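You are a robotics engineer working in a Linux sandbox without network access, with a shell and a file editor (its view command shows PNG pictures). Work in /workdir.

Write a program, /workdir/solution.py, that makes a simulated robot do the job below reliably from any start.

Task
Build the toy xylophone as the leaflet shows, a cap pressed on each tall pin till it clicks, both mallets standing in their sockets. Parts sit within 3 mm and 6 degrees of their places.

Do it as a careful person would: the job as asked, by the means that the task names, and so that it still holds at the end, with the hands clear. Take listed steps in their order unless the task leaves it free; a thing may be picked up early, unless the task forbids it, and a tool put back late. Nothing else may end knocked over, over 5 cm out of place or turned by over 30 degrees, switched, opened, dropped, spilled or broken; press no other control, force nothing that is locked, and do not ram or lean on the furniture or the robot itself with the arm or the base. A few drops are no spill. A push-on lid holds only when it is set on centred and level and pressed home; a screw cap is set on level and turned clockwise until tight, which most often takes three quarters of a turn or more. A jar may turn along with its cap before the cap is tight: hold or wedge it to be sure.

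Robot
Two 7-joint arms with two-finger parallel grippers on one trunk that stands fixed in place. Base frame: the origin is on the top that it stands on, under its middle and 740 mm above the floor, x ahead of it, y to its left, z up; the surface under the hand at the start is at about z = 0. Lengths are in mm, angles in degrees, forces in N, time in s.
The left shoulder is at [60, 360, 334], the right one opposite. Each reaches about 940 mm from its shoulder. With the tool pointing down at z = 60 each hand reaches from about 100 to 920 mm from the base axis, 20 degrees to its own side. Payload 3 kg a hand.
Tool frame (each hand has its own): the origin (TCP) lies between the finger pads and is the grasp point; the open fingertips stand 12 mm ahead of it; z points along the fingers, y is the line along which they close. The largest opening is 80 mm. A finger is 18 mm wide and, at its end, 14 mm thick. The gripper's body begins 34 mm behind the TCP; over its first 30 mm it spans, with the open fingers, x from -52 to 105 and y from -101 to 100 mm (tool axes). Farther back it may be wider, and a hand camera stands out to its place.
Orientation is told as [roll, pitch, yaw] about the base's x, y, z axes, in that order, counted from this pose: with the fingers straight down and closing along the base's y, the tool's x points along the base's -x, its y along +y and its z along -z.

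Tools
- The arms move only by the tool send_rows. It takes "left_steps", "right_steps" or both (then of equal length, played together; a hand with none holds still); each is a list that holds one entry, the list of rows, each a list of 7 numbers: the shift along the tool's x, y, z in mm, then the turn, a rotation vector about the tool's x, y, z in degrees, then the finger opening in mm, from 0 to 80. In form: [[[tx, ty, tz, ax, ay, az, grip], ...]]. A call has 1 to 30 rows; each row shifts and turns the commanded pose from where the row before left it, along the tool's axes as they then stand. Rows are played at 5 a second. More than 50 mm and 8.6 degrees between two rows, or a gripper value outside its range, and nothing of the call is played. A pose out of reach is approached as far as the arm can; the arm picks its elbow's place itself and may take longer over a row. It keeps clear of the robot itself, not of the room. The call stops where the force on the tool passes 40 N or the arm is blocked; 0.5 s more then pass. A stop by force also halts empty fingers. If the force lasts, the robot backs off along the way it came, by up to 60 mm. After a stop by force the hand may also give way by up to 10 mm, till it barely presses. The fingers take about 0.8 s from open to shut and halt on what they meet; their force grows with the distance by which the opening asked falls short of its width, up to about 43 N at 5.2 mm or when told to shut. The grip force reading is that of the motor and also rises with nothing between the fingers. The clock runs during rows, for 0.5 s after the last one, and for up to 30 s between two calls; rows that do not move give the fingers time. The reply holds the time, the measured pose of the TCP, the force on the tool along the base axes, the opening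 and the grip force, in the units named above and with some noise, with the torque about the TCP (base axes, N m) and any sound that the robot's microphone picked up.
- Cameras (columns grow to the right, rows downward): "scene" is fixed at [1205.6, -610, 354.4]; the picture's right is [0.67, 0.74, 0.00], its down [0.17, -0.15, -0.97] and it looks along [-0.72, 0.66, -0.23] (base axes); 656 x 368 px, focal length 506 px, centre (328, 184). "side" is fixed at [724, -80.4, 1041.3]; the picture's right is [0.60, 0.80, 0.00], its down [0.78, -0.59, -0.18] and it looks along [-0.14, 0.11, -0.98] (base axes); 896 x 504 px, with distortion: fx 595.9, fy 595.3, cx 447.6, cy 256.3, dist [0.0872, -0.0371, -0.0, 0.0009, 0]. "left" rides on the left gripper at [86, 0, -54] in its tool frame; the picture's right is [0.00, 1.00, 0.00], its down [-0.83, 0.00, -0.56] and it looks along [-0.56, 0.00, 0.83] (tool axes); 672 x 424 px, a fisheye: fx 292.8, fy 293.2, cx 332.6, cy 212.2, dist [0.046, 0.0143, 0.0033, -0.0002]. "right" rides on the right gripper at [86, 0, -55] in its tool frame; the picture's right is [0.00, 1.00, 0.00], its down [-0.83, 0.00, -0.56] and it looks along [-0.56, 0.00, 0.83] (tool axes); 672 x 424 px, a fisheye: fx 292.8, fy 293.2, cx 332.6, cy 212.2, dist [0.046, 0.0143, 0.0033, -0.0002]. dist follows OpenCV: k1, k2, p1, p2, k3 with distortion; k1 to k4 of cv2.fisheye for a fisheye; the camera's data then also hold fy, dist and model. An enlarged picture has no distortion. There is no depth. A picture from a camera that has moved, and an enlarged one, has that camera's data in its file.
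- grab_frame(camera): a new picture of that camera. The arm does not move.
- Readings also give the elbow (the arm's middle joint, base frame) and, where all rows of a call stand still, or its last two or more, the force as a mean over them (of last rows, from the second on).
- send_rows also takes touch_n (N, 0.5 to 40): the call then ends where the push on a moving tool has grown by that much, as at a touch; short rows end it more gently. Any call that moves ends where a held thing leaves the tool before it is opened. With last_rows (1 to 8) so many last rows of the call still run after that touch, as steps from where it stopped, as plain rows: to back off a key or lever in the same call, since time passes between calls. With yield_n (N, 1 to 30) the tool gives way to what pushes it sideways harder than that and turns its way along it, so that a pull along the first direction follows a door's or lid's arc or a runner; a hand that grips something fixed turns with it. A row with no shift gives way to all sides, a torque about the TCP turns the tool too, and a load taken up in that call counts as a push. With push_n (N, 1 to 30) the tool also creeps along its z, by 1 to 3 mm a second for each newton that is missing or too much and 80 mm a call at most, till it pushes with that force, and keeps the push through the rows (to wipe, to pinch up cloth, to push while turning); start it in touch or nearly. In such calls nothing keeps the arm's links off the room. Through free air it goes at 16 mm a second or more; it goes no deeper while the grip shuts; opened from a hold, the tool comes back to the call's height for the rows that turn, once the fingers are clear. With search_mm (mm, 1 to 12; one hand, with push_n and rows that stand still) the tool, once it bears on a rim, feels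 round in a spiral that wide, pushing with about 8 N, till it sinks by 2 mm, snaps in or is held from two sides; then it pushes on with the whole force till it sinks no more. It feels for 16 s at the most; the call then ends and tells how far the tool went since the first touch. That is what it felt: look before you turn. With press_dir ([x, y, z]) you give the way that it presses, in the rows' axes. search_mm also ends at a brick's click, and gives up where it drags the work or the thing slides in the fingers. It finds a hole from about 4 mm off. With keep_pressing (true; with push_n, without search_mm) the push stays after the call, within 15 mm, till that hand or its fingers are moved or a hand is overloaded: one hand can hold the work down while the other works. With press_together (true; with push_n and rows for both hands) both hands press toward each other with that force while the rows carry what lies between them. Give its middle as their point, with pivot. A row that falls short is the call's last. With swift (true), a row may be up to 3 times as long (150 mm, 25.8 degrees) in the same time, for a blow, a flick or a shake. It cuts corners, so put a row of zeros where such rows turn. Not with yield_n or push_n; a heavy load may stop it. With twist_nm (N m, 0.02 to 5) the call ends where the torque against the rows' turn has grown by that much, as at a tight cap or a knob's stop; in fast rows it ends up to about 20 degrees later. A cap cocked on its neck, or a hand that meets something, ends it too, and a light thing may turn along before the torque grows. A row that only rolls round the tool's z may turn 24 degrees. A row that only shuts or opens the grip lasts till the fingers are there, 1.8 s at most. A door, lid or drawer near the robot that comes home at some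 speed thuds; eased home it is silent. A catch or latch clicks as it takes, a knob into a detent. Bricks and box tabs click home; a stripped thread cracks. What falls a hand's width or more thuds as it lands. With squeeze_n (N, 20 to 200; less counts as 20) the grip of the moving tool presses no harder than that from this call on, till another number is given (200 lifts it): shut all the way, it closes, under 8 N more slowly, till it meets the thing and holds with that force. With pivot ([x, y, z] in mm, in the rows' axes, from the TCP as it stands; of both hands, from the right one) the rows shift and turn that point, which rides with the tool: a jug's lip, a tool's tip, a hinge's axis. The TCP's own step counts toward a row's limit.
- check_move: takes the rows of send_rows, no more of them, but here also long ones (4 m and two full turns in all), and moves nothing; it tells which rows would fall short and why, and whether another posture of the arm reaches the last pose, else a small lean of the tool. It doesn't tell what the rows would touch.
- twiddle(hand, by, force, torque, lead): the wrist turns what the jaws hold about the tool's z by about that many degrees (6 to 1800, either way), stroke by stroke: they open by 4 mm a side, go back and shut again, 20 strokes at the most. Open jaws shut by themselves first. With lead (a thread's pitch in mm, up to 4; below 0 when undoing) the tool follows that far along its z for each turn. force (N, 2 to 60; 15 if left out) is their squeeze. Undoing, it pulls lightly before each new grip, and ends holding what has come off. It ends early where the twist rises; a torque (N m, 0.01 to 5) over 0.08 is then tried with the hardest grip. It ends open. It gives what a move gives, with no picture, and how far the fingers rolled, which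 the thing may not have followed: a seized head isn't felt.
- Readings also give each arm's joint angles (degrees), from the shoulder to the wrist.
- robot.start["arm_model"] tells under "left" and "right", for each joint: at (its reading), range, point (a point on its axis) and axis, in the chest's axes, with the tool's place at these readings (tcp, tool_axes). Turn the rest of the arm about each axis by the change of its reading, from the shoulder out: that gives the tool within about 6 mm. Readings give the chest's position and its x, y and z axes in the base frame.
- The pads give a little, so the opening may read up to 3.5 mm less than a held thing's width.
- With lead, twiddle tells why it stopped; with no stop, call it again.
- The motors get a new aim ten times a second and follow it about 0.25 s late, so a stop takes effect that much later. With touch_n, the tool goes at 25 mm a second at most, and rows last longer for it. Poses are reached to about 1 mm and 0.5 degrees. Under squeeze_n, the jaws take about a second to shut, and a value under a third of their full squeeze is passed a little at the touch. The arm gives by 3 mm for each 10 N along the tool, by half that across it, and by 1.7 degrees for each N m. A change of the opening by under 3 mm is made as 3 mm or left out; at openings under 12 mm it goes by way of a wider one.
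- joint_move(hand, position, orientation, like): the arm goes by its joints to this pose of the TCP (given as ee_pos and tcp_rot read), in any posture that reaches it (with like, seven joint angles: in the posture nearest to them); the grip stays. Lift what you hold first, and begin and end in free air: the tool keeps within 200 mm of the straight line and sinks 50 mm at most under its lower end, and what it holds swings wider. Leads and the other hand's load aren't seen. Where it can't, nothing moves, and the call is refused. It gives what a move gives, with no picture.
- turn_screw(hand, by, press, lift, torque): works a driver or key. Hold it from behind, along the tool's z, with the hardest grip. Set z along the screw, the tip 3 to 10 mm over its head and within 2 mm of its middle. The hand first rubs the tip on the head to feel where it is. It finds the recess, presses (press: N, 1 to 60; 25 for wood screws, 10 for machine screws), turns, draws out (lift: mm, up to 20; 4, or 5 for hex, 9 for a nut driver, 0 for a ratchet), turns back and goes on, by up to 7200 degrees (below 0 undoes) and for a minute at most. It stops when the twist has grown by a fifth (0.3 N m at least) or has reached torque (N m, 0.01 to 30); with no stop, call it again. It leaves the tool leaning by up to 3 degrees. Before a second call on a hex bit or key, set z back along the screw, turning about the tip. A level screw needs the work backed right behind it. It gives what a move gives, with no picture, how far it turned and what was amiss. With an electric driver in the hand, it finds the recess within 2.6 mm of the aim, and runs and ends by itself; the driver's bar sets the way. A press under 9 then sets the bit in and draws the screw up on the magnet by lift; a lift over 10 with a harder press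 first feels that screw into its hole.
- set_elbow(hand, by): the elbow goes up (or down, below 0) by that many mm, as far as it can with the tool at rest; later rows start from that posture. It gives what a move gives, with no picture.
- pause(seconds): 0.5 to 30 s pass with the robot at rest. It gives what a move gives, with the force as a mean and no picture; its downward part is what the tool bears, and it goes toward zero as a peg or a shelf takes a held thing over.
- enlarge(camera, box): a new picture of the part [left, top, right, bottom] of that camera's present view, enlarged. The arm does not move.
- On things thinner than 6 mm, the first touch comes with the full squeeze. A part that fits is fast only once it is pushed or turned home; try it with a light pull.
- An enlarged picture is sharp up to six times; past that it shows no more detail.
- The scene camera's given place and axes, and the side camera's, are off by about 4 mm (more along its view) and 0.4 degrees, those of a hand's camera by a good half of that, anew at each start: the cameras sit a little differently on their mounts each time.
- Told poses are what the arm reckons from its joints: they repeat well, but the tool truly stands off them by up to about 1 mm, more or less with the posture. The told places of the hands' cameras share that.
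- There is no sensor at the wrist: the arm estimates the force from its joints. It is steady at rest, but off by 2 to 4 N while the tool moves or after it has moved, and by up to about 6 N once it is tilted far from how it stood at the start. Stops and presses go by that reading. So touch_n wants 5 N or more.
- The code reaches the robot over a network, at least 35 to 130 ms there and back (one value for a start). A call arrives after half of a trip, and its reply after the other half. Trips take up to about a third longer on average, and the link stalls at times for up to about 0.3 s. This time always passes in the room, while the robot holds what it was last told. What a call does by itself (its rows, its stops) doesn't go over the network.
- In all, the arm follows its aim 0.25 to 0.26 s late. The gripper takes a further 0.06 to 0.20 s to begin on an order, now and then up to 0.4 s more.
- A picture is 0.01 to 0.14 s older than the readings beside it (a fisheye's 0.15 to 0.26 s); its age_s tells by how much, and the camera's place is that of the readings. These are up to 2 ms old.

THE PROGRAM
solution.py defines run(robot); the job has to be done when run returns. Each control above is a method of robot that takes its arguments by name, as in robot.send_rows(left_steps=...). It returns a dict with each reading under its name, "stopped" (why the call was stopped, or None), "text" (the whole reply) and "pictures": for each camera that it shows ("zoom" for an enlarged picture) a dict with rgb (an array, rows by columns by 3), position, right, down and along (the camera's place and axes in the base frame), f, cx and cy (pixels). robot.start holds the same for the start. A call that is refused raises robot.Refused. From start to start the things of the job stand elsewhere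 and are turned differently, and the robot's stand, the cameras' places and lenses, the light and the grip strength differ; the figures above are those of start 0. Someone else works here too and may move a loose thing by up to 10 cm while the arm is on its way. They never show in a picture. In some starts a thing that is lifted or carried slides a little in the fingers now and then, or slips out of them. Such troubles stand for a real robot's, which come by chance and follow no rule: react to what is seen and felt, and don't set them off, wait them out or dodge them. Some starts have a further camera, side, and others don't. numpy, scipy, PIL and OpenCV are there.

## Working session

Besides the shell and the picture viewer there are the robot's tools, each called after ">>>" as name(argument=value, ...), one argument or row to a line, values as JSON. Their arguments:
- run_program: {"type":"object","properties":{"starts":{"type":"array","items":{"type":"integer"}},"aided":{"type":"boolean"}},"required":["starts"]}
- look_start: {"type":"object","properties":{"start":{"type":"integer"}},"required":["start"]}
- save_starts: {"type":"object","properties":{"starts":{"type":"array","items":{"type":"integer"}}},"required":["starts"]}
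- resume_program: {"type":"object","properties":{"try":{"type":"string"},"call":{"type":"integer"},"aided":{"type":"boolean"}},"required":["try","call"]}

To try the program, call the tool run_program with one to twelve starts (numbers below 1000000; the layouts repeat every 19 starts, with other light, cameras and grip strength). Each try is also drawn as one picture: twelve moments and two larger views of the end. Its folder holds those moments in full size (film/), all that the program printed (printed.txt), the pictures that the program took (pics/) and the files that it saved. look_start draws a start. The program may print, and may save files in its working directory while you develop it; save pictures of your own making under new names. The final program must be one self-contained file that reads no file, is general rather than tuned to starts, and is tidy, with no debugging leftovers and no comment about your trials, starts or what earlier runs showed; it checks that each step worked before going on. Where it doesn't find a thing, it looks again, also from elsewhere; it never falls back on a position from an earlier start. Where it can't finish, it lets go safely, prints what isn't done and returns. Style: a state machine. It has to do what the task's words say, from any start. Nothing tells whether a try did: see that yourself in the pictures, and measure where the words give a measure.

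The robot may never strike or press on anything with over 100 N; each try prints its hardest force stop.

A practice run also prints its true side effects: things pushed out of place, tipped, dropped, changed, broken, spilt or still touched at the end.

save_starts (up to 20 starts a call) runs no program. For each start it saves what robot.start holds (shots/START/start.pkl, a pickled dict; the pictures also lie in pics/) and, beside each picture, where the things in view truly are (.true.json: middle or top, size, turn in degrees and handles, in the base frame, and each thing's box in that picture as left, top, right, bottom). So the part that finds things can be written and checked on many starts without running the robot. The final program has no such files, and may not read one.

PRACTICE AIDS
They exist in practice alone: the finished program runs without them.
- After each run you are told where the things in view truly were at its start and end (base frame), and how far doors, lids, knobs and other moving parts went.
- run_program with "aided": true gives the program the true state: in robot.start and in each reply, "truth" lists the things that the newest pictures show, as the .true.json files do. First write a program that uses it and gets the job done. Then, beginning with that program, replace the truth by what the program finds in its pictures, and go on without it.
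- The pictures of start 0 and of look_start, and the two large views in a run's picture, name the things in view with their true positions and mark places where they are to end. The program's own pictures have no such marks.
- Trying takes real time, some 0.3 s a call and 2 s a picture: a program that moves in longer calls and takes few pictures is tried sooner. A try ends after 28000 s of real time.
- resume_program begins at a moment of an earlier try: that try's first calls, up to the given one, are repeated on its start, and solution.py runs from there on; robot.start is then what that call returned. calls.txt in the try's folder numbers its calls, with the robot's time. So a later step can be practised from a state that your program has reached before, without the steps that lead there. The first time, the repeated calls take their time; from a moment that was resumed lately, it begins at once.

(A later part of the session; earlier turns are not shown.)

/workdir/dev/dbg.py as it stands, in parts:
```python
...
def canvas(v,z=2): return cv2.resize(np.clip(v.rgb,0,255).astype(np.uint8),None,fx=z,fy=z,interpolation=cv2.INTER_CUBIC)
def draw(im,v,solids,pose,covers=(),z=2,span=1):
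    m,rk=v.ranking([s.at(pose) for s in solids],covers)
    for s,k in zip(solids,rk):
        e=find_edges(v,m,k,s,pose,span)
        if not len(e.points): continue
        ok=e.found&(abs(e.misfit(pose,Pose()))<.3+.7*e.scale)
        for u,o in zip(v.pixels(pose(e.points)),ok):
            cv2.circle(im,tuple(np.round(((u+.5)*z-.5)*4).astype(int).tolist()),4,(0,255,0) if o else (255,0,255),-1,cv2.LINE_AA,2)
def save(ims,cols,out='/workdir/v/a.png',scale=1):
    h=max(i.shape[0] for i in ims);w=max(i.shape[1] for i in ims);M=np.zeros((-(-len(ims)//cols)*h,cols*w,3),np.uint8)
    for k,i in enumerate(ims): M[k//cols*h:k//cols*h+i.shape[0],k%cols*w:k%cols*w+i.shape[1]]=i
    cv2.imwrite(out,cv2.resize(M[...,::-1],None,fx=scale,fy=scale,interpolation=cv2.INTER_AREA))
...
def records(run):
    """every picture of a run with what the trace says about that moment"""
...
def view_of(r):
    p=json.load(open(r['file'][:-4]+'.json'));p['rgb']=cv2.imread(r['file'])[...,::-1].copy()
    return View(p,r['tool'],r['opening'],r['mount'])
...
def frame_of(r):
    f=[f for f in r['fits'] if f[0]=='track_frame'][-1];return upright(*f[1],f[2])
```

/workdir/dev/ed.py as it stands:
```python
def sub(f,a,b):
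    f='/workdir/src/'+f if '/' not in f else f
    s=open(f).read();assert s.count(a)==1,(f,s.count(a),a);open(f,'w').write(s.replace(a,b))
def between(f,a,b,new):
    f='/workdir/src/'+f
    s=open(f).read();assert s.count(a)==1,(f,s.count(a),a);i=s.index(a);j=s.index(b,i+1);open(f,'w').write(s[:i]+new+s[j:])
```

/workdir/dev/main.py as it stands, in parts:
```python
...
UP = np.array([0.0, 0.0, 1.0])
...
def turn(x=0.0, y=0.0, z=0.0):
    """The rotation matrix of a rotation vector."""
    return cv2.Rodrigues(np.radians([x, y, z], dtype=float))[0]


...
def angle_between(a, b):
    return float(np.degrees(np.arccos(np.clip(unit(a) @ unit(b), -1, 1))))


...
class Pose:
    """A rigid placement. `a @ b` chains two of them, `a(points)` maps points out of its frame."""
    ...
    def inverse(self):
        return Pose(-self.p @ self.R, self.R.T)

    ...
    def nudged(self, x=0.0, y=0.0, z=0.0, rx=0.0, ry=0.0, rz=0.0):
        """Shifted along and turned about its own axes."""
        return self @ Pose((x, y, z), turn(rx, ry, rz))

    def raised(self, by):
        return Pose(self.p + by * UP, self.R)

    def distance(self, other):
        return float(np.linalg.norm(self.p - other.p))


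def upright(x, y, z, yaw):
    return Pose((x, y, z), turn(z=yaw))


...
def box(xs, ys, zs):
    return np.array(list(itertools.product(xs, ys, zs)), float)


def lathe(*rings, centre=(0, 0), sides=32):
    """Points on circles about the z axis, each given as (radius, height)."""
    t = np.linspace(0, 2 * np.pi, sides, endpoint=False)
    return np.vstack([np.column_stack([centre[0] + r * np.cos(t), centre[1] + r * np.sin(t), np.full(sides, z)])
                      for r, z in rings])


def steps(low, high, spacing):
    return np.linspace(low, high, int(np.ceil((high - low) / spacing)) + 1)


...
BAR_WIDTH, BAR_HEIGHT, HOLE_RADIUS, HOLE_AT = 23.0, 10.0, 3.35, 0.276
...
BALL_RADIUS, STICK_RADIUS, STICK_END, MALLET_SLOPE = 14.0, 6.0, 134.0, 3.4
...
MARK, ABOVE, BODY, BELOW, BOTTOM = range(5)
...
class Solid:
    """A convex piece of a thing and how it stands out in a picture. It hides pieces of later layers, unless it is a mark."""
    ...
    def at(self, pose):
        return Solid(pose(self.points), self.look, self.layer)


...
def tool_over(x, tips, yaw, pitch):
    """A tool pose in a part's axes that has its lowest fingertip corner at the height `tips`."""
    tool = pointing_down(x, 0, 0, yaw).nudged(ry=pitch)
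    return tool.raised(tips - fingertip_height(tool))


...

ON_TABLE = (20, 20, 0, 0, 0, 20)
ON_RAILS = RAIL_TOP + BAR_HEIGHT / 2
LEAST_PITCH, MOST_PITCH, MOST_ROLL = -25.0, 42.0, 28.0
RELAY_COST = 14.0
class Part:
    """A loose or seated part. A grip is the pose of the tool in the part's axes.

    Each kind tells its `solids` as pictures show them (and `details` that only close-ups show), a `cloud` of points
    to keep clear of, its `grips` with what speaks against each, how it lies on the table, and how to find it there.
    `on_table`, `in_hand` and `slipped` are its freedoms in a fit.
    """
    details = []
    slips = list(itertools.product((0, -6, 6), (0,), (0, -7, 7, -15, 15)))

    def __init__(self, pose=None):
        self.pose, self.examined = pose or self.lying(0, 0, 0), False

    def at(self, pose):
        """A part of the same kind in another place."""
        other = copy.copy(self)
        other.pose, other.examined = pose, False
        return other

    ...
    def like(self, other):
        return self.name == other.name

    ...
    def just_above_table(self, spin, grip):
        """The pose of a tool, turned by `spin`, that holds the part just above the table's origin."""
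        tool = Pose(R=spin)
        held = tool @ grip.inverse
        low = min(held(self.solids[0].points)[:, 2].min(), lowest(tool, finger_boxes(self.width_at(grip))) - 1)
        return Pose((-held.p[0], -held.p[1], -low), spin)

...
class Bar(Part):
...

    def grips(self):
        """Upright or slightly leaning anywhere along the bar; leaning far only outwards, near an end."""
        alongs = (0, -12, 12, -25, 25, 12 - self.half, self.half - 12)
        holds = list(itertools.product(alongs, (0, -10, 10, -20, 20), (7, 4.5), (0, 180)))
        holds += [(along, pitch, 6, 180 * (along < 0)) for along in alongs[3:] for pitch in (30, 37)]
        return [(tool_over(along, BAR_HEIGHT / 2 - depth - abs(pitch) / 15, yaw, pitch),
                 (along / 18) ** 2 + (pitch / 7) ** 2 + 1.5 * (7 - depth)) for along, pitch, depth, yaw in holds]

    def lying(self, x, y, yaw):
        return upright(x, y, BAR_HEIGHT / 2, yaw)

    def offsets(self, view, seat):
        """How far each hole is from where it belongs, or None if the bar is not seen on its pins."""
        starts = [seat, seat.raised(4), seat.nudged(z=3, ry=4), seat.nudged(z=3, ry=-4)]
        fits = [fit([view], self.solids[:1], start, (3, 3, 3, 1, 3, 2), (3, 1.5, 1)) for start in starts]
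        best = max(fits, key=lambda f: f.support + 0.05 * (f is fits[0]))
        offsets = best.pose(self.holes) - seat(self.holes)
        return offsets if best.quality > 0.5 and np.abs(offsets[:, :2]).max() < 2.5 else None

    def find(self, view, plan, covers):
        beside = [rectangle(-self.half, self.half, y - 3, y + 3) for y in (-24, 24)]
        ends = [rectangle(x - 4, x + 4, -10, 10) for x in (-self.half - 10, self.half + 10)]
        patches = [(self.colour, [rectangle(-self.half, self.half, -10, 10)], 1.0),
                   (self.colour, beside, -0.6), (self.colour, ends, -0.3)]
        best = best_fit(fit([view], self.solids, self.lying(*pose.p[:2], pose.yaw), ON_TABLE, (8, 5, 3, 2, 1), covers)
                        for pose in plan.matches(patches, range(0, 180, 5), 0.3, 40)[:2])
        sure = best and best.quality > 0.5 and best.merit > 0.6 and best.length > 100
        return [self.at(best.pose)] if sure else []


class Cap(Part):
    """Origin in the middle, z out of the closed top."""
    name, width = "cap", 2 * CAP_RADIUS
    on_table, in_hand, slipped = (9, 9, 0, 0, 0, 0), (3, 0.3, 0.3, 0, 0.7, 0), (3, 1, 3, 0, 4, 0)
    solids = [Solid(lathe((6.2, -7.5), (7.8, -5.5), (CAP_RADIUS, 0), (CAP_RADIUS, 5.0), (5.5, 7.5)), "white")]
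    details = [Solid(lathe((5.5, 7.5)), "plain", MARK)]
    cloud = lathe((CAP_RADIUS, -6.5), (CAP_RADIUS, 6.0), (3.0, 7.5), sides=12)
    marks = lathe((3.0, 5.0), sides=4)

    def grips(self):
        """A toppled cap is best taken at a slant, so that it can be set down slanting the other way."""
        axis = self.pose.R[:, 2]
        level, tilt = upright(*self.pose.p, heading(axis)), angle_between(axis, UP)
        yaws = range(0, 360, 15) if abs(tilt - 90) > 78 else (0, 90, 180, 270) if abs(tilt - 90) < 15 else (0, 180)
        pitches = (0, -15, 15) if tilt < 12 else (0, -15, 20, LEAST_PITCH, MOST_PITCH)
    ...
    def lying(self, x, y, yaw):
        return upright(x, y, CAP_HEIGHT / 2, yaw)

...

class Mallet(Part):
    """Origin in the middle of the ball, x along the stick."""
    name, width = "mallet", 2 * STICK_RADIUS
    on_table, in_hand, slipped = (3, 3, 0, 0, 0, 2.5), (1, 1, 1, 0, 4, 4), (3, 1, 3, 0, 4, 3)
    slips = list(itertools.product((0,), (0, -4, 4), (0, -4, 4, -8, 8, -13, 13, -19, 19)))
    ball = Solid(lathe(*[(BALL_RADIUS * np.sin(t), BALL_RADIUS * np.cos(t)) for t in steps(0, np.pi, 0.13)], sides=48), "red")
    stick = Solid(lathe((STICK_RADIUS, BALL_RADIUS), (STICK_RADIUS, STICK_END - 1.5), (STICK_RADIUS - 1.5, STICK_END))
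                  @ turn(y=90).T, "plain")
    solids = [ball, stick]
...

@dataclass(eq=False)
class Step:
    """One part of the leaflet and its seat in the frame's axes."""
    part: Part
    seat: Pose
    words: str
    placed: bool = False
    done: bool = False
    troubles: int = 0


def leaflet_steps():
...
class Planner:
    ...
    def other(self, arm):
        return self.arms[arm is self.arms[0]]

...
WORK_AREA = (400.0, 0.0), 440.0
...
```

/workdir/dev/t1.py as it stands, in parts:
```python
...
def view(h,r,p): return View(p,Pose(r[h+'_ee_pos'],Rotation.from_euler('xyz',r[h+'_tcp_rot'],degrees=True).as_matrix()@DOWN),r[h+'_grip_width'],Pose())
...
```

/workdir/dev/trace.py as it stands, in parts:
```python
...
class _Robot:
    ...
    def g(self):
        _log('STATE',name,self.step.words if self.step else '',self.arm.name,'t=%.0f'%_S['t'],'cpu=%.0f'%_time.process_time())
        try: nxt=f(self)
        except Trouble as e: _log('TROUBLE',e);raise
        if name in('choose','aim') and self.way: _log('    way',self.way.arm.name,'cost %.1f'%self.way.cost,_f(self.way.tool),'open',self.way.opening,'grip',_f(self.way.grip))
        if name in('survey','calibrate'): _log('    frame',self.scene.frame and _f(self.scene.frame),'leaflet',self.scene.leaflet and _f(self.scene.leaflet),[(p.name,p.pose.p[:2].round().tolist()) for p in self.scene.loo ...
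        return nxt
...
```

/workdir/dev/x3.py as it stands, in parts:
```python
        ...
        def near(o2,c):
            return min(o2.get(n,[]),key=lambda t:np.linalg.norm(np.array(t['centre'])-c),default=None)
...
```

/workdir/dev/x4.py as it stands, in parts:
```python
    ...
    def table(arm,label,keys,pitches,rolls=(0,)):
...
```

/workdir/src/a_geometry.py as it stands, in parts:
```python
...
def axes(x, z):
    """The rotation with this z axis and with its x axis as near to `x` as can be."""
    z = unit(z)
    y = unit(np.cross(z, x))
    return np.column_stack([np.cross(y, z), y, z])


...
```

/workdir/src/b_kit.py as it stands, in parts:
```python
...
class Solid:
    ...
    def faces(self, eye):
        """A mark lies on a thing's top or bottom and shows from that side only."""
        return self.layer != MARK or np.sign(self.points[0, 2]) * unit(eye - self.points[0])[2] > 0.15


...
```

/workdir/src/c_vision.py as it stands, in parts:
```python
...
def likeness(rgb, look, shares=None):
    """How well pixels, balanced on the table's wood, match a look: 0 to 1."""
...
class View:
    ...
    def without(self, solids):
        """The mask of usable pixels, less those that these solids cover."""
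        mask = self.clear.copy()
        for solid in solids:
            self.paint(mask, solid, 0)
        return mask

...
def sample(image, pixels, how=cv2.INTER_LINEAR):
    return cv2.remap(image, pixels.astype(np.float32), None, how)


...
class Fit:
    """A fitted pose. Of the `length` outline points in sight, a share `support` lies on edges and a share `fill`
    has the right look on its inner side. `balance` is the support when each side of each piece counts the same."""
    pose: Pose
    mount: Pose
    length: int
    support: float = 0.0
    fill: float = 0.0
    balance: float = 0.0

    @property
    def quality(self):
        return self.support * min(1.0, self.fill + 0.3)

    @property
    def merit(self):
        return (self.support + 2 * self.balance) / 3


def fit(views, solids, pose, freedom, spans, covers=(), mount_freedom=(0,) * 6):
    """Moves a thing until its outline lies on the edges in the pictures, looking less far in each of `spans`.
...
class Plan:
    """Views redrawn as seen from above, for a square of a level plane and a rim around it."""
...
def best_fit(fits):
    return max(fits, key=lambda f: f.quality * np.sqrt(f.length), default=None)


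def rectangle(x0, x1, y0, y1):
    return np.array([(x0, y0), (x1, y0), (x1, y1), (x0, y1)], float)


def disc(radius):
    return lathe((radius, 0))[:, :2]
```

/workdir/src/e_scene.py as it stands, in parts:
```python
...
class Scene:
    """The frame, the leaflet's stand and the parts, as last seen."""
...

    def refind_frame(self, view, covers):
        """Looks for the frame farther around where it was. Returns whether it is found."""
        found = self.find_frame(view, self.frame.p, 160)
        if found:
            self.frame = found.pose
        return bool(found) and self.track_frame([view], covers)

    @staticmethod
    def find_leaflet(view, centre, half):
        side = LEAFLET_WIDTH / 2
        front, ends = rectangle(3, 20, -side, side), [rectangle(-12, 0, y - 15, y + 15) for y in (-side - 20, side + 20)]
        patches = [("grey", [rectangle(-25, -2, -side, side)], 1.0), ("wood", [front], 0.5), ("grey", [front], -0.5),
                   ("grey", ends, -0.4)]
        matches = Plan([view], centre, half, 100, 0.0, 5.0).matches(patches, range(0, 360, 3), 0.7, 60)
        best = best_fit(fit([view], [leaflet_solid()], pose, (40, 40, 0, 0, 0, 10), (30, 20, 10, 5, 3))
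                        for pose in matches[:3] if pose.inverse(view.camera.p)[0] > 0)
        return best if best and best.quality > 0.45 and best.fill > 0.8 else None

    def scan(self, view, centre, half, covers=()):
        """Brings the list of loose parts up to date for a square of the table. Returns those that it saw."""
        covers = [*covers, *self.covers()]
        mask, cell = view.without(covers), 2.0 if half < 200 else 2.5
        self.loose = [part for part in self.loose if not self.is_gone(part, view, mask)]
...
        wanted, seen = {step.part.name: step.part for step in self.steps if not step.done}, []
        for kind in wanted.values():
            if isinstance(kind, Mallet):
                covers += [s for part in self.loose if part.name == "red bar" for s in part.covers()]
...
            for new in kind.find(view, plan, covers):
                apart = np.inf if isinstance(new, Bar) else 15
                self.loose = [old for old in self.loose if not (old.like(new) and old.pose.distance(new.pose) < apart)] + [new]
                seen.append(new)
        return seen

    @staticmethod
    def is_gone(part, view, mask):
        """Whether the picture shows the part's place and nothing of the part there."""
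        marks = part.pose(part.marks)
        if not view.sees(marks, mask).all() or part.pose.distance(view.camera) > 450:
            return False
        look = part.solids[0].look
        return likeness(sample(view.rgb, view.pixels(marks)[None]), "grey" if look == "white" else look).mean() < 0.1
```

```bash
cd /workdir/dev; cat > e.py <<'E'
from ed import *
sub('c_vision.py','''    @property
    def merit(self):
        return (self.support + 2 * self.balance) / 3
''','''    @property
    def merit(self):
        return (self.support + 2 * self.balance) / 3

    @property
    def evidence(self):
        return self.quality * np.sqrt(self.length)
''')
sub('c_vision.py','key=lambda f: f.quality * np.sqrt(f.length), default=None','key=lambda f: f.evidence, default=None')
f='d_parts.py'
sub(f,'''    `on_table`, `in_hand` and `slipped` are its freedoms in a fit.
''','''    `on_table`, `in_hand` and `slipped` are its freedoms in a fit. A `doubtful` part may have fallen and lie anyhow;
    once it is `examined`, its pose is known from several views.
''')
sub(f,'''        self.pose, self.examined = pose or self.lying(0, 0, 0), False
''','''        self.pose, self.doubtful, self.examined = pose or self.lying(0, 0, 0), False, False
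''')
sub(f,'''        other.pose, other.examined = pose, False
''','''        other.pose, other.doubtful, other.examined = pose, False, False
''')
between(f,'''    def grips(self):
        """Upright or slightly''','''    def lying(self, x, y, yaw):
        return upright(x, y, BAR_HEIGHT''','''    def grips(self):
        """Upright or slightly leaning anywhere along the bar; leaning far only outwards, near an end."""
        alongs = (0, -12, 12, -25, 25, 12 - self.half, self.half - 12)
        holds = list(itertools.product(alongs, (0, -10, 10, -20, 20), (7, 4.5), (0, 180)))
        holds += [(along, pitch, 6, 180 * (along < 0)) for along in alongs[3:] for pitch in (30, 37)]
        roll = min((0, 90, -90), key=lambda roll: angle_between(self.pose.nudged(rx=roll).R[:, 2], UP))
        top = (BAR_WIDTH if roll else BAR_HEIGHT) / 2
        return [(Pose(R=turn(x=roll)) @ tool_over(along, top - depth - abs(pitch) / 15, yaw, pitch),
                 (along / 18) ** 2 + (pitch / 7) ** 2 + 1.5 * (7 - depth)) for along, pitch, depth, yaw in holds]

    def width_at(self, grip):
        return BAR_HEIGHT if abs(grip.R[2, 1]) > 0.7 else BAR_WIDTH

    def release(self, grip):
        """A bar that is held on its edge is let go leaning so far that it falls flat."""
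        if self.width_at(grip) == BAR_WIDTH:
            return super().release(grip)
        leaning = turn(x=-EDGE_LEAN * np.sign(grip.R[1, 2]) - 90 * np.sign(grip.R[1, 2]))
        return self.just_above_table(leaning @ grip.R, grip), self.lying(0, 0, 0)

''')
sub(f,'LEAST_PITCH, MOST_PITCH, MOST_ROLL = -25.0, 42.0, 28.0','LEAST_PITCH, MOST_PITCH, EDGE_LEAN = -25.0, 42.0, 28.0')
sub(f,'''        leaning = turn(x=-EDGE_LEAN * np.sign(grip.R[1, 2]) - 90 * np.sign(grip.R[1, 2]))
''','''        leaning = turn(x=(EDGE_LEAN - 90) * np.sign(grip.R[1, 2]))
''')
between(f,'''    def find(self, view, plan, covers):
        beside''','class Cap(Part)','''    def matches(self, plan):
        beside = [rectangle(-self.half, self.half, y - 3, y + 3) for y in (-24, 24)]
        ends = [rectangle(x - 4, x + 4, -10, 10) for x in (-self.half - 10, self.half + 10)]
        patches = [(self.colour, [rectangle(-self.half, self.half, -10, 10)], 1.0),
                   (self.colour, beside, -0.6), (self.colour, ends, -0.3)]
        return plan.matches(patches, range(0, 180, 5), 0.3, 40)[:2]

    def find(self, view, plan, covers):
        best = best_fit(fit([view], self.solids, self.lying(*pose.p[:2], pose.yaw), ON_TABLE, (8, 5, 3, 2, 1), covers)
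                        for pose in self.matches(plan))
        sure = best and best.quality > 0.5 and best.merit > 0.6 and best.length > 100
        return [self.at(best.pose)] if sure else []

    def locate(self, views, near, covers):
        starts = [near.raised(-BAR_HEIGHT / 2).nudged(ry=pitch).nudged(rx=roll)
                  for pitch, roll in itertools.product((0, -12, 12, -25, 25), (0, -35, 35, 90))]
        best = best_fit(fit(views, self.solids[:1], start, ANYHOW, (8, 5, 3), covers) for start in starts)
        best = fit(views, self.solids[:1], best.pose, ANYHOW, (3, 1.5, 1), covers)
        return best if best.quality > 0.5 and best.length > 200 else None


''')
sub(f,'ON_TABLE = (20, 20, 0, 0, 0, 20)\n','ON_TABLE, ANYHOW = (20, 20, 0, 0, 0, 20), (10, 10, 10, 20, 20, 20)\n')
sub(f,'''    details = [Solid(lathe((5.5, 7.5)), "plain", MARK)]
''','''    details = [Solid(lathe(ring), "plain", MARK) for ring in ((5.5, 7.5), (6.2, -7.5), (3.6, -7.5))]
''')
between(f,'''    def find(self, view, plan, covers):
        ring''','class Mallet(Part)','''    @staticmethod
    def matches(plan):
        ring = [disc(22), disc(15)]
        return plan.matches([("white", [disc(7)], 1.0), ("grey", ring, -1.5), ("felt", ring, 1.5), ("wood", ring, 0.3)], [0], 0.55, 15)

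    def find(self, view, plan, covers):
        fits = [fit([view], self.solids, self.lying(*pose.p[:2], 0), self.on_table, (4, 2, 1), covers) for pose in self.matches(plan)]
        return [self.at(f.pose) for f in fits if f.support > 0.35 and f.fill > 0.25 and f.length > 25]

    def locate(self, views, near, covers):
        blob = fit(views, self.solids, near, (9, 9, 9, 0, 0, 0), (6, 4, 2), covers)
        turns = [(0, 0), (0, 180), *((yaw, 90) for yaw in range(0, 360, 30))]
        fits = [fit(views, self.solids + self.details, blob.pose.nudged(rz=yaw).nudged(ry=tilt), (2, 2, 2, 20, 20, 0),
                    (2, 1.5, 1, 0.6), covers) for yaw, tilt in turns]
        best = max(fits, key=lambda f: f.merit)
        if angle_between(best.pose.R[:, 2], UP) < 8:
            best.pose = Pose(best.pose.p)
        return best if best.support > 0.4 and best.fill > 0.25 and best.length > 50 else None


''')
between(f,'''    def find(self, view, plan, covers):
        found = []''','@dataclass(eq=False)','''    @staticmethod
    def matches(plan):
        return plan.matches([("red", [disc(12)], 1.0), ("red", [disc(27), disc(21)], -2.0)], [0], 0.5, 30)[:4]

    def find(self, view, plan, covers):
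        found = []
        for pose in self.matches(plan):
            ball = fit([view], [self.ball], upright(*pose.p[:2], BALL_RADIUS, 0), (9, 9, 0, 0, 0, 0), (6, 3, 1.5), covers)
            if ball.quality > 0.4 and ball.length > 30:
                start = self.with_stick([view], ball.pose.p, [MALLET_SLOPE], covers)
                found.append(fit([view], self.solids, start, self.on_table, (3, 1.5, 1), covers))
        return [self.at(f.pose) for f in found if f.quality > 0.55]

    def locate(self, views, near, covers):
        ball = fit(views, [self.ball], near, (9, 9, 9, 0, 0, 0), (6, 3, 1.5), covers)
        if ball.quality < 0.4 or ball.length < 60:
            return None
        steepest = np.degrees(np.arctan2(ball.pose.p[2] - STICK_RADIUS, STICK_END))
        start = self.with_stick(views, ball.pose.p, steps(-30, steepest, 5), covers)
        best = fit(views, self.solids, start, (2, 2, 2, 0, 4, 4), (4, 3, 1.5, 1), covers)
        return best if best.quality > 0.5 else None

    def with_stick(self, views, ball, slopes, covers):
        """The pose of a mallet with this ball whose stick shows best."""
        poses = [upright(*ball, yaw).nudged(ry=slope) for slope in slopes for yaw in np.arange(0, 360, 1.5)]
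        return poses[sum(self.stick_scores(view, poses, covers) for view in views).argmax()]

    @staticmethod
    def stick_scores(view, poses, covers):
        """How well two long edges show for each pose, a stick's width apart, with lit wood between them."""
        grid = box(steps(25, STICK_END - 5, 3), np.arange(-10, 11), (0,))
        pixels = view.pixels(np.array([pose(grid) for pose in poses]))
        rgb = sample(view.rgb, pixels).reshape(len(poses), -1, 21, 3)
        seen = sample(view.without(covers), pixels, cv2.INTER_NEAREST).reshape(rgb.shape[:3]).min(2)
        core = rgb[:, :, 7:14].mean(2)
        shade = np.log(rgb.sum(-1) + 20) * (seen * (likeness(core, "wood") + likeness(core, "yellow")))[..., None]
        score = 0
        for stretch in np.array_split(shade, 3, axis=1):
            slope = np.abs(np.median(stretch[..., 2:] - stretch[..., :-2], axis=1))
            lit = np.median(stretch[..., 8:13].mean(-1) - stretch[..., [1, 2, 18, 19]].mean(-1), axis=1)
            score = score + (slope[:, :7].max(1) * slope[:, -7:].max(1)) ** 0.25 * np.clip(1 + 3 * lit, 0.3, 1.3)
        return score


''')
sub(f,'''    troubles: int = 0
''','''    troubles: int = 0
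    pickups: int = 0
''')
f='e_scene.py'
between(f,'    def scan(','''    @staticmethod
    def is_gone''','''    def note(self, new):
        """Enters a part in place of the entry that it had before."""
        apart = np.inf if isinstance(new, Bar) else 15
        self.loose = [old for old in self.loose if not (old.like(new) and old.pose.distance(new.pose) < apart)] + [new]

    def scan(self, view, centre, half):
        """Brings the list of loose parts up to date for a square of the table. Returns those that it saw."""
        mask, cell = view.without(self.covers((Cap, Mallet))), 2.0 if half < 200 else 2.5
        self.loose = [part for part in self.loose if not self.is_gone(part, view, mask)]
        seen = [part for part in self.loose if part.examined or part.doubtful]
        covers = self.covers() + [solid for part in seen for solid in part.covers()]
        plan = Plan([view], centre, half, 85, BAR_HEIGHT, cell, covers)
        for kind in {step.part.name: step.part for step in self.steps if not step.done}.values():
            if isinstance(kind, Mallet):
                covers += [s for part in self.loose if part.name == "red bar" for s in part.covers()]
                plan = Plan([view], centre, half, 30, BALL_RADIUS, cell, covers)
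            for new in kind.find(view, plan, covers):
                self.note(new)
                seen.append(new)
        return seen

    def find_fallen(self, kind, views, centre, half):
        """Enters the parts of a kind that several views agree on, at any height and however they lie. Returns them."""
        others = [part for part in self.loose if part.like(kind) and not isinstance(part, Bar)]
        covers = self.covers((Cap, Mallet)) + [solid for part in others for solid in part.covers()]
        plans = (Plan(views, centre, half, 85, height, 2.0 if half < 300 else 3.0, covers) for height in steps(8, 60, 13))
        fits = [kind.locate(views, pose, covers) for plan in plans for pose in kind.matches(plan)]
        found = [kind.at(f.pose) for f in sorted(filter(None, fits), key=lambda f: f.evidence) if f.pose.p[2] > 2]
        for part in found:
            self.note(part)
        return [part for part in found if part in self.loose]

''')
E
python3 e.py; grep -n "scan(" ../src/h_builder.py; ./mk.sh
cat > t30.py <<'E'
from dbg import *
import main
R=records('025_start55');Z=[r for r in R if r['zoom']]
old=records('022_start55');mount=[r for r in old if r['arm']=='left'][-1]['mount']
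frame=frame_of([r for r in old if any(f[0]=='track_frame' for f in r['fits'])][8])
for r in R: r['mount']=mount
sets={'upright':(0,(574,129,7.5)),'side':(5,(399,82,8)),'flipped':(10,(604,168,8)),'side2':(15,(601,168,8))}
_f=main.fit
def spy(*a,**k):
    r=_f(*a,**k);L.append(r);return r
main.fit=spy;ims=[]
for name,(i,p) in sets.items():
    vs=[view_of(r) for r in Z[i:i+4]];L=[];t=time.time()
    sc=Scene();sc.frame=frame
    found=sc.find_fallen(Cap(),vs,np.array(p),15)
    print(name,'%.1fs'%(time.time()-t),len(L)//15,[(f.pose.p.round(1),f.pose.R[:,2].round(2)) for f in found])
    for f in sorted(L[1:15],key=lambda f:-f.merit)[:7]: print('    ',f.pose.R[:,2].round(2),'m%.2f s%.2f f%.2f n%d'%(f.merit,f.support,f.fill,f.length))
    for v in vs:
        im=canvas(v,1);c=found[-1];draw(im,v,[s for s in c.solids+c.details if s.faces(c.pose.inverse(v.camera.p))],c.pose,z=1,span=.6);u=v.pixels(c.pose.p[None])[0].astype(int);ims.append(np.pad(im,((150,150),(150,150),(0,0)))[u[1]:u[1]+300,u[0]:u[0]+300])
save(ims,4)
E
python3 t30.py
```

```text
171:        self.scene.scan(views[0], *WORK_AREA)
219:                self.scene.scan(view, self.last_seen, 220)
223:            self.scene.scan(view, *WORK_AREA)
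232:        seen = self.scene.scan(self.arm.look(), self.last_seen, 130)
252:            self.scene.scan(arm.look(), self.last_seen, 160)
477:        self.scene.scan(self.arm.look(), self.arm.pose.p, 160)
upright 1.3s 2 [(array([575. , 129.1,   7.1]), array([0., 0., 1.]))]
     [0. 0. 1.] m0.89 s0.90 f0.64 n216
     [-0.87 -0.49 -0.02] m0.54 s0.56 f0.59 n219
     [-1.   -0.04  0.02] m0.54 s0.54 f0.51 n200
     [0.83 0.55 0.01] m0.54 s0.56 f0.62 n238
     [-0.86  0.52  0.02] m0.54 s0.54 f0.47 n200
     [-0.04  0.07 -1.  ] m0.53 s0.61 f0.69 n288
     [-0.51  0.86 -0.02] m0.51 s0.52 f0.53 n200
side 1.3s 2 [(array([401. ,  78. ,   7.3]), array([-1.  ,  0.04, -0.02]))]
     [-1.    0.04 -0.02] m0.91 s0.90 f0.72 n219
     [-1.    0.09  0.  ] m0.79 s0.81 f0.69 n201
     [ 1.   -0.05 -0.05] m0.68 s0.73 f0.76 n238
     [ 0.03  0.94 -0.33] m0.64 s0.64 f0.64 n199
     [ 0.99 -0.13 -0.  ] m0.61 s0.64 f0.69 n255
     [-0.98 -0.2   0.07] m0.60 s0.61 f0.67 n218
     [ 0.99  0.17 -0.03] m0.55 s0.57 f0.70 n236
flipped 0.1s 0 []Traceback (most recent call last):
  File "/workdir/dev/t30.py", line 19, in <module>
    im=canvas(v,1);c=found[-1];draw(im,v,[s for s in c.solids+c.details if s.faces(c.pose.inverse(v.camera.p))],c.pose,z=1,span=.6);u=v.pixels(c.pose.p[None])[0].astype(int);ims.append(np.pad(im,((150,150),(150,150),(0,0)))[u[1]:u[1]+300,u[0]:u[0]+300])
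                     ~~~~~^^^^
IndexError: list index out of range
```

```bash
cd /workdir/dev; cat > t31.py <<'E'
from dbg import *
import main
R=records('025_start55');Z=[r for r in R if r['zoom']]
old=records('022_start55');mount=[r for r in old if r['arm']=='left'][-1]['mount']
frame=frame_of([r for r in old if any(f[0]=='track_frame' for f in r['fits'])][8])
for r in R: r['mount']=mount
def score(plan,patches):
    out=[]
    for least in (.3,.4,.5,.6,.7,.8,.9,1.): 
        for p in plan.matches(patches,[0],least,15): out.append(tuple(p.p.round().astype(int).tolist()))
    return {p:round(.2+.1*out.count(p),1) for p in out}
ring=[disc(22),disc(15)];pat=[("white", [disc(7)], 1.0), ("grey", ring, -1.5), ("felt", ring, 1.5), ("wood", ring, 0.3)]
for name,(i,p) in {'upright':(0,(574,129,7.5)),'side':(5,(399,82,8)),'flipped':(10,(604,168,8)),'side2':(15,(601,168,8))}.items():
    vs=[view_of(r) for r in Z[i:i+4]];print(name,[score(Plan(vs,p,25,85,h,2.),pat) for h in (8,21)])
F=R[-4:];vs=[view_of(r) for r in F];print([r['call'] for r in F])
sc=Scene();sc.frame=frame
for s in sc.steps[:8]: s.done=True
for h in steps(8,60,13): print(h,score(Plan(vs,(500,-20),220,85,h,2.),pat))
for v in vs: print('single',score(Plan([v],(500,-20),220,85,10,2.,sc.covers()),pat))
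E
python3 t31.py
```

```text
upright [{(576, 129, 8): 1.0}, {(572, 131, 21): 0.8}]
side [{(401, 78, 8): 1.0}, {(399, 82, 21): 0.8}]
flipped [{(588, 162, 8): 1.0}, {(586, 164, 21): 0.8}]
side2 [{(593, 172, 8): 1.0}, {(589, 174, 21): 0.8}]
[209, 212, 215, 218]
8.0 {(597, 175, 8): 1.0, (555, 173, 8): 1.0, (401, 81, 8): 1.0, (511, 5, 8): 1.0, (325, 25, 8): 0.6, (681, 135, 8): 0.5, (685, 99, 8): 0.5, (325, 9, 8): 0.4, (313, 33, 8): 0.4, (319, -221, 8): 0.4, (327, -5, 8): 0.3, (291, 65, 8): 0.3, (317, -235, 8): 0.3, (587, 165, 8): 0.3, (325, -19, 8): 0.3, (321, -207, 8): 0.3}
21.0 {(587, 161, 21): 1.0, (547, 159, 21): 1.0, (505, -1, 21): 0.9, (403, 71, 21): 0.9, (669, 125, 21): 0.5, (671, 89, 21): 0.5, (285, -233, 21): 0.5, (325, 21, 21): 0.5, (545, -111, 21): 0.4, (325, -215, 21): 0.4, (313, 29, 21): 0.4, (327, 7, 21): 0.3, (321, -229, 21): 0.3, (469, -153, 21): 0.3, (325, -199, 21): 0.3, (577, 151, 21): 0.3}
34.0 {(575, 145, 34): 1.0, (539, 145, 34): 0.9, (539, -109, 34): 0.8, (499, -7, 34): 0.6, (471, -147, 34): 0.6, (409, 63, 34): 0.5, (289, -81, 34): 0.5, (655, 115, 34): 0.5, (657, 81, 34): 0.5, (325, 7, 34): 0.5, (297, -223, 34): 0.5, (319, 21, 34): 0.4, (305, 33, 34): 0.4, (329, -213, 34): 0.4, (395, 59, 34): 0.4, (327, -227, 34): 0.3}
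47.0 {(535, -109, 47): 0.9, (471, -143, 47): 0.8, (565, 131, 47): 0.8, (531, 131, 47): 0.7, (307, 27, 47): 0.6, (301, -79, 47): 0.5, (419, 57, 47): 0.5, (329, 1, 47): 0.5, (641, 105, 47): 0.5, (397, 47, 47): 0.5, (495, -9, 47): 0.5, (643, 73, 47): 0.5, (357, 9, 47): 0.4, (295, -215, 47): 0.4, (319, 19, 47): 0.3, (331, -13, 47): 0.3}
60.0 {(531, -107, 60): 0.8, (469, -139, 60): 0.7, (555, 117, 60): 0.6, (523, 119, 60): 0.6, (309, 23, 60): 0.5, (425, 49, 60): 0.5, (397, 37, 60): 0.5, (313, -79, 60): 0.5, (627, 93, 60): 0.5, (629, 63, 60): 0.4, (287, -79, 60): 0.4, (487, -19, 60): 0.4, (367, 3, 60): 0.4, (303, -207, 60): 0.4, (519, 105, 60): 0.3, (559, 131, 60): 0.3}
single {(401, 79, 10): 1.0, (329, 23, 10): 0.7, (329, 7, 10): 0.5, (503, -1, 10): 0.4, (315, 29, 10): 0.4, (293, 35, 10): 0.4, (329, -9, 10): 0.4, (329, -25, 10): 0.3}
single {(327, -17, 10): 0.5, (303, -15, 10): 0.5, (319, -223, 10): 0.4, (315, -237, 10): 0.3, (321, -209, 10): 0.3, (301, -29, 10): 0.3, (325, -31, 10): 0.3, (287, -87, 10): 0.3}
single {(595, 173, 10): 1.0, (679, 133, 10): 1.0, (683, 97, 10): 1.0, (553, 171, 10): 1.0, (509, 3, 10): 1.0, (321, -221, 10): 0.5, (319, -235, 10): 0.5, (323, -129, 10): 0.5, (321, -203, 10): 0.4, (585, 163, 10): 0.3, (281, -229, 10): 0.3, (671, 89, 10): 0.3, (313, -139, 10): 0.3}
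single {(595, 173, 10): 1.0, (553, 171, 10): 1.0, (401, 79, 10): 1.0, (509, 3, 10): 1.0, (295, 57, 10): 0.6, (325, -17, 10): 0.6, (319, 25, 10): 0.5, (305, 47, 10): 0.5, (327, -31, 10): 0.5, (323, -3, 10): 0.5, (321, 11, 10): 0.4, (285, 67, 10): 0.4, (317, 39, 10): 0.3, (331, -45, 10): 0.3, (587, 161, 10): 0.3}
```

```bash
cd /workdir/dev; sed -i 's/np.array(p),15)/np.array(p),30)/' t30.py; cat >> t30.py <<'E'
main.fit=_f
W=[r for r in R if not r['zoom']]
for k,c in ((-4,(468,-137)),(-9,(575,-39)),(-14,(534,-107))):
    vs=[view_of(r) for r in (W[k:k+4] if k<-4 else W[k:])];t=time.time()
    sc=Scene();sc.frame=frame
    for s in sc.steps[:8]: s.done=True
    sc.leaflet=best_fit(filter(None,[sc.find_leaflet(view_of(r),*WORK_AREA) for r in old[:3]])).pose
    for v in vs: sc.scan(v,c,220)
    print([p.pose.p.round().tolist() for p in sc.loose if isinstance(p,Cap)])
    print('  ',[(f.pose.p.round(1),f.pose.R[:,2].round(2)) for f in sc.find_fallen(Cap(),vs,np.array(c),220)],time.time()-t)
    sc.loose=[]
    print('  ',[(f.pose.p.round(1).tolist(),f.pose.R[:,2].round(1).tolist()) for f in sc.find_fallen(Cap(),vs,np.array(c),220)],time.time()-t)
E
python3 t30.py | tail -26
```

```text
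     [ 0.98  0.17 -0.04] m0.56 s0.58 f0.70 n236
flipped 1.2s 2 [(array([588.5, 162.6,   7.8]), array([-0.,  0., -1.]))]
     [-0.  0. -1.] m0.77 s0.81 f0.77 n288
     [0.14 0.03 0.99] m0.65 s0.68 f0.54 n216
     [-1.   -0.01  0.02] m0.53 s0.54 f0.55 n218
     [-0.5   0.86  0.03] m0.52 s0.52 f0.52 n201
     [-0.85  0.53  0.05] m0.52 s0.54 f0.45 n182
     [ 0.48  0.87 -0.03] m0.51 s0.53 f0.60 n220
     [-0.47 -0.88 -0.07] m0.51 s0.52 f0.61 n239
side2 1.3s 2 [(array([592. , 171.8,   7.3]), array([ 1.  , -0.06, -0.02]))]
     [ 1.   -0.06 -0.02] m0.83 s0.84 f0.74 n274
     [-0.99  0.08  0.1 ] m0.76 s0.77 f0.70 n238
     [ 0.99 -0.13  0.  ] m0.72 s0.74 f0.67 n218
     [-0.99  0.16  0.05] m0.71 s0.72 f0.59 n182
     [-0.98 -0.19  0.04] m0.60 s0.59 f0.60 n219
     [0.97 0.24 0.03] m0.58 s0.58 f0.65 n237
     [ 0.02 -0.93  0.36] m0.51 s0.52 f0.67 n237
[[509.0, 3.0, 8.0], [402.0, 85.0, 8.0]]
   [(array([ 469.7, -141. ,   47.4]), array([0., 0., 1.])), (array([ 534. , -107.9,   46.4]), array([-0.96,  0.27, -0.03]))] 6.687468767166138
   [([418.0, 56.3, 41.2], [-1.0, -0.1, 0.0]), ([407.2, 72.2, 26.2], [-0.9, -0.2, 0.3]), ([402.0, 77.6, 8.2], [1.0, 0.0, -0.0]), ([509.4, 3.3, 5.9], [-0.7, -0.7, 0.2]), ([469.7, -141.0, 47.4], [0.0, 0.0, 1.0]), ([534.0, -107.9, 46.4], [-1.0, 0.3, -0.0])] 14.811906576156616
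[[401.0, 78.0, 8.0], [593.0, 171.0, 8.0], [680.0, 96.0, 8.0], [678.0, 132.0, 8.0], [658.0, 51.0, 8.0], [509.0, 7.0, 8.0], [552.0, 170.0, 8.0]]
   [(array([ 533.2, -107.1,   48.4]), array([0., 0., 1.]))] 5.188167095184326
   [([546.8, 154.7, 40.3], [-0.2, -1.0, -0.1]), ([548.8, 162.5, 26.6], [0.9, 0.4, 0.3]), ([422.3, 72.5, 33.8], [0.6, 0.8, 0.1]), ([508.2, 2.4, 24.4], [1.0, 0.1, -0.0]), ([664.2, 121.8, 34.5], [-0.1, 0.9, 0.3]), ([579.4, 143.7, 49.3], [1.0, -0.1, 0.3]), ([673.0, 92.3, 22.7], [-0.3, 1.0, 0.2]), ([585.2, 152.8, 32.7], [1.0, -0.1, 0.3]), ([552.0, 169.2, 8.2], [-0.3, -0.9, -0.1]), ([507.4, 2.8, 7.2], [0.4, -0.9, 0.0]), ([401.9, 78.1, 8.4], [1.0, -0.0, 0.0]), ([677.9, 132.8, 6.2], [-0.8, -0.6, -0.3]), ([595.8, 174.4, 4.7], [1.0, -0.1, 0.3]), ([658.3, 50.9, 7.2], [0.0, 0.0, 1.0]), ([679.6, 95.6, 8.6], [0.0, 0.0, 1.0]), ([533.2, -107.1, 48.4], [0.0, 0.0, 1.0])] 22.439435243606567
[[401.0, 81.0, 8.0], [575.0, 85.0, 8.0], [681.0, 96.0, 8.0], [659.0, 51.0, 8.0]]
   [(array([ 533.5, -107.5,   47.4]), array([0., 0., 1.]))] 5.874222278594971
   [([422.2, 63.7, 41.2], [-1.0, -0.1, 0.1]), ([637.0, 69.1, 56.9], [-0.1, -1.0, 0.1]), ([555.8, 64.3, 46.5], [0.8, 0.4, 0.4]), ([561.1, 71.4, 32.8], [0.6, 0.7, 0.4]), ([657.2, 79.9, 34.7], [0.0, 1.0, -0.1]), ([645.4, 44.6, 30.2], [0.9, 0.3, 0.3]), ([571.2, 81.0, 7.6], [0.0, 0.0, 1.0]), ([678.6, 94.5, 9.5], [-0.8, -0.6, -0.3]), ([401.4, 78.1, 8.5], [1.0, 0.1, -0.1]), ([656.9, 50.3, 9.3], [0.0, 0.0, 1.0]), ([533.5, -107.5, 47.4], [0.0, 0.0, 1.0])] 20.30761694908142
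```

View /workdir/v/a.png

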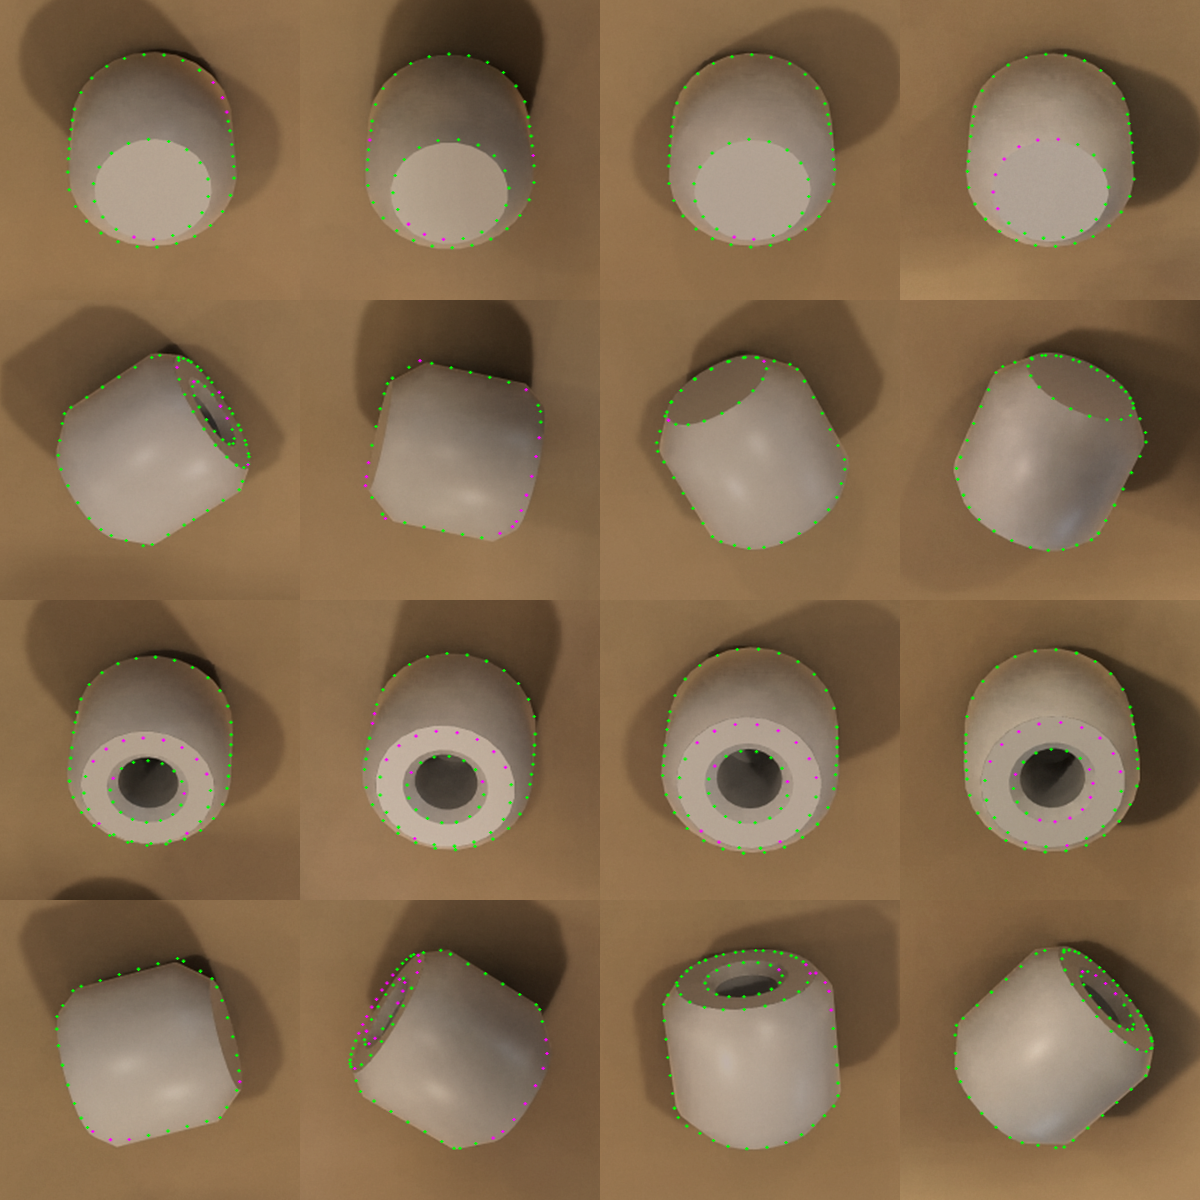

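```bash
cd /workdir/dev; cat > t32.py <<'E'
from dbg import *
R=records('025_start55');Z=[r for r in R if r['zoom']]
old=records('022_start55');mount=[r for r in old if r['arm']=='left'][-1]['mount']
for r in R: r['mount']=mount
S=[([view_of(r) for r in Z[i:i+4]],Pose(p,axes((.1,1,0),z))) for i,p,z in ((0,(575,129.1,7.1),(0,0,1)),(5,(401,78,7.3),(-1,.04,0)),(10,(588.5,162.6,7.8),(0,0,-1)),(15,(592,171.8,7.3),(1,-.06,0)))]
for rb,rh,(r2,z2),zt in itertools.product((6.2,6.5,6.8),(3.6,3.85),((7.8,-5.5),(7.9,-6.0)),(7.5,)):
    sol=[Solid(lathe((rb,-7.5),(r2,z2),(8,0),(8,5),(5.5,zt)),'white')]+[Solid(lathe(r),'plain',MARK) for r in ((5.5,zt),(rb,-7.5),(rh,-7.5))]
    fs=[fit(v,sol,p,(2,2,2,20,20,0),(2,1.5,1,.6)) for v,p in S]
    flip=[fit(v,sol,p.nudged(ry=180),(2,2,2,20,20,0),(2,1.5,1,.6)) for v,p in S]
    print(rb,rh,r2,z2,['%.2f/%.2f z%.1f'%(f.merit,g.merit,f.pose.p[2]) for f,g in zip(fs,flip)])
E
python3 t32.py
```

```text
6.2 3.6 7.8 -5.5 ['0.89/0.54 z7.1', '0.89/0.67 z7.3', '0.76/0.63 z7.8', '0.81/0.71 z7.3']
6.2 3.6 7.9 -6.0 ['0.91/0.46 z7.2', '0.89/0.67 z7.3', '0.79/0.64 z7.6', '0.82/0.62 z7.3']
6.2 3.85 7.8 -5.5 ['0.89/0.54 z7.1', '0.89/0.72 z7.3', '0.79/0.63 z7.8', '0.83/0.71 z7.3']
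6.2 3.85 7.9 -6.0 ['0.91/0.45 z7.2', '0.89/0.69 z7.2', '0.83/0.64 z7.5', '0.83/0.62 z7.3']
6.5 3.6 7.8 -5.5 ['0.89/0.52 z7.1', '0.89/0.72 z7.3', '0.90/0.63 z7.7', '0.89/0.73 z7.2']
6.5 3.6 7.9 -6.0 ['0.91/0.43 z7.2', '0.90/0.70 z7.2', '0.88/0.64 z7.5', '0.91/0.68 z7.2']
6.5 3.85 7.8 -5.5 ['0.89/0.50 z7.1', '0.89/0.74 z7.2', '0.92/0.63 z7.6', '0.89/0.73 z7.2']
6.5 3.85 7.9 -6.0 ['0.91/0.43 z7.2', '0.90/0.71 z7.2', '0.88/0.64 z7.4', '0.89/0.68 z7.2']
6.8 3.6 7.8 -5.5 ['0.89/0.46 z7.1', '0.90/0.69 z7.2', '0.85/0.63 z7.7', '0.88/0.72 z7.2']
6.8 3.6 7.9 -6.0 ['0.91/0.44 z7.2', '0.90/0.68 z7.2', '0.84/0.64 z7.5', '0.88/0.70 z7.2']
6.8 3.85 7.8 -5.5 ['0.89/0.47 z7.1', '0.90/0.70 z7.2', '0.86/0.63 z7.6', '0.88/0.72 z7.2']
6.8 3.85 7.9 -6.0 ['0.91/0.46 z7.2', '0.90/0.69 z7.2', '0.85/0.64 z7.5', '0.87/0.70 z7.2']
```

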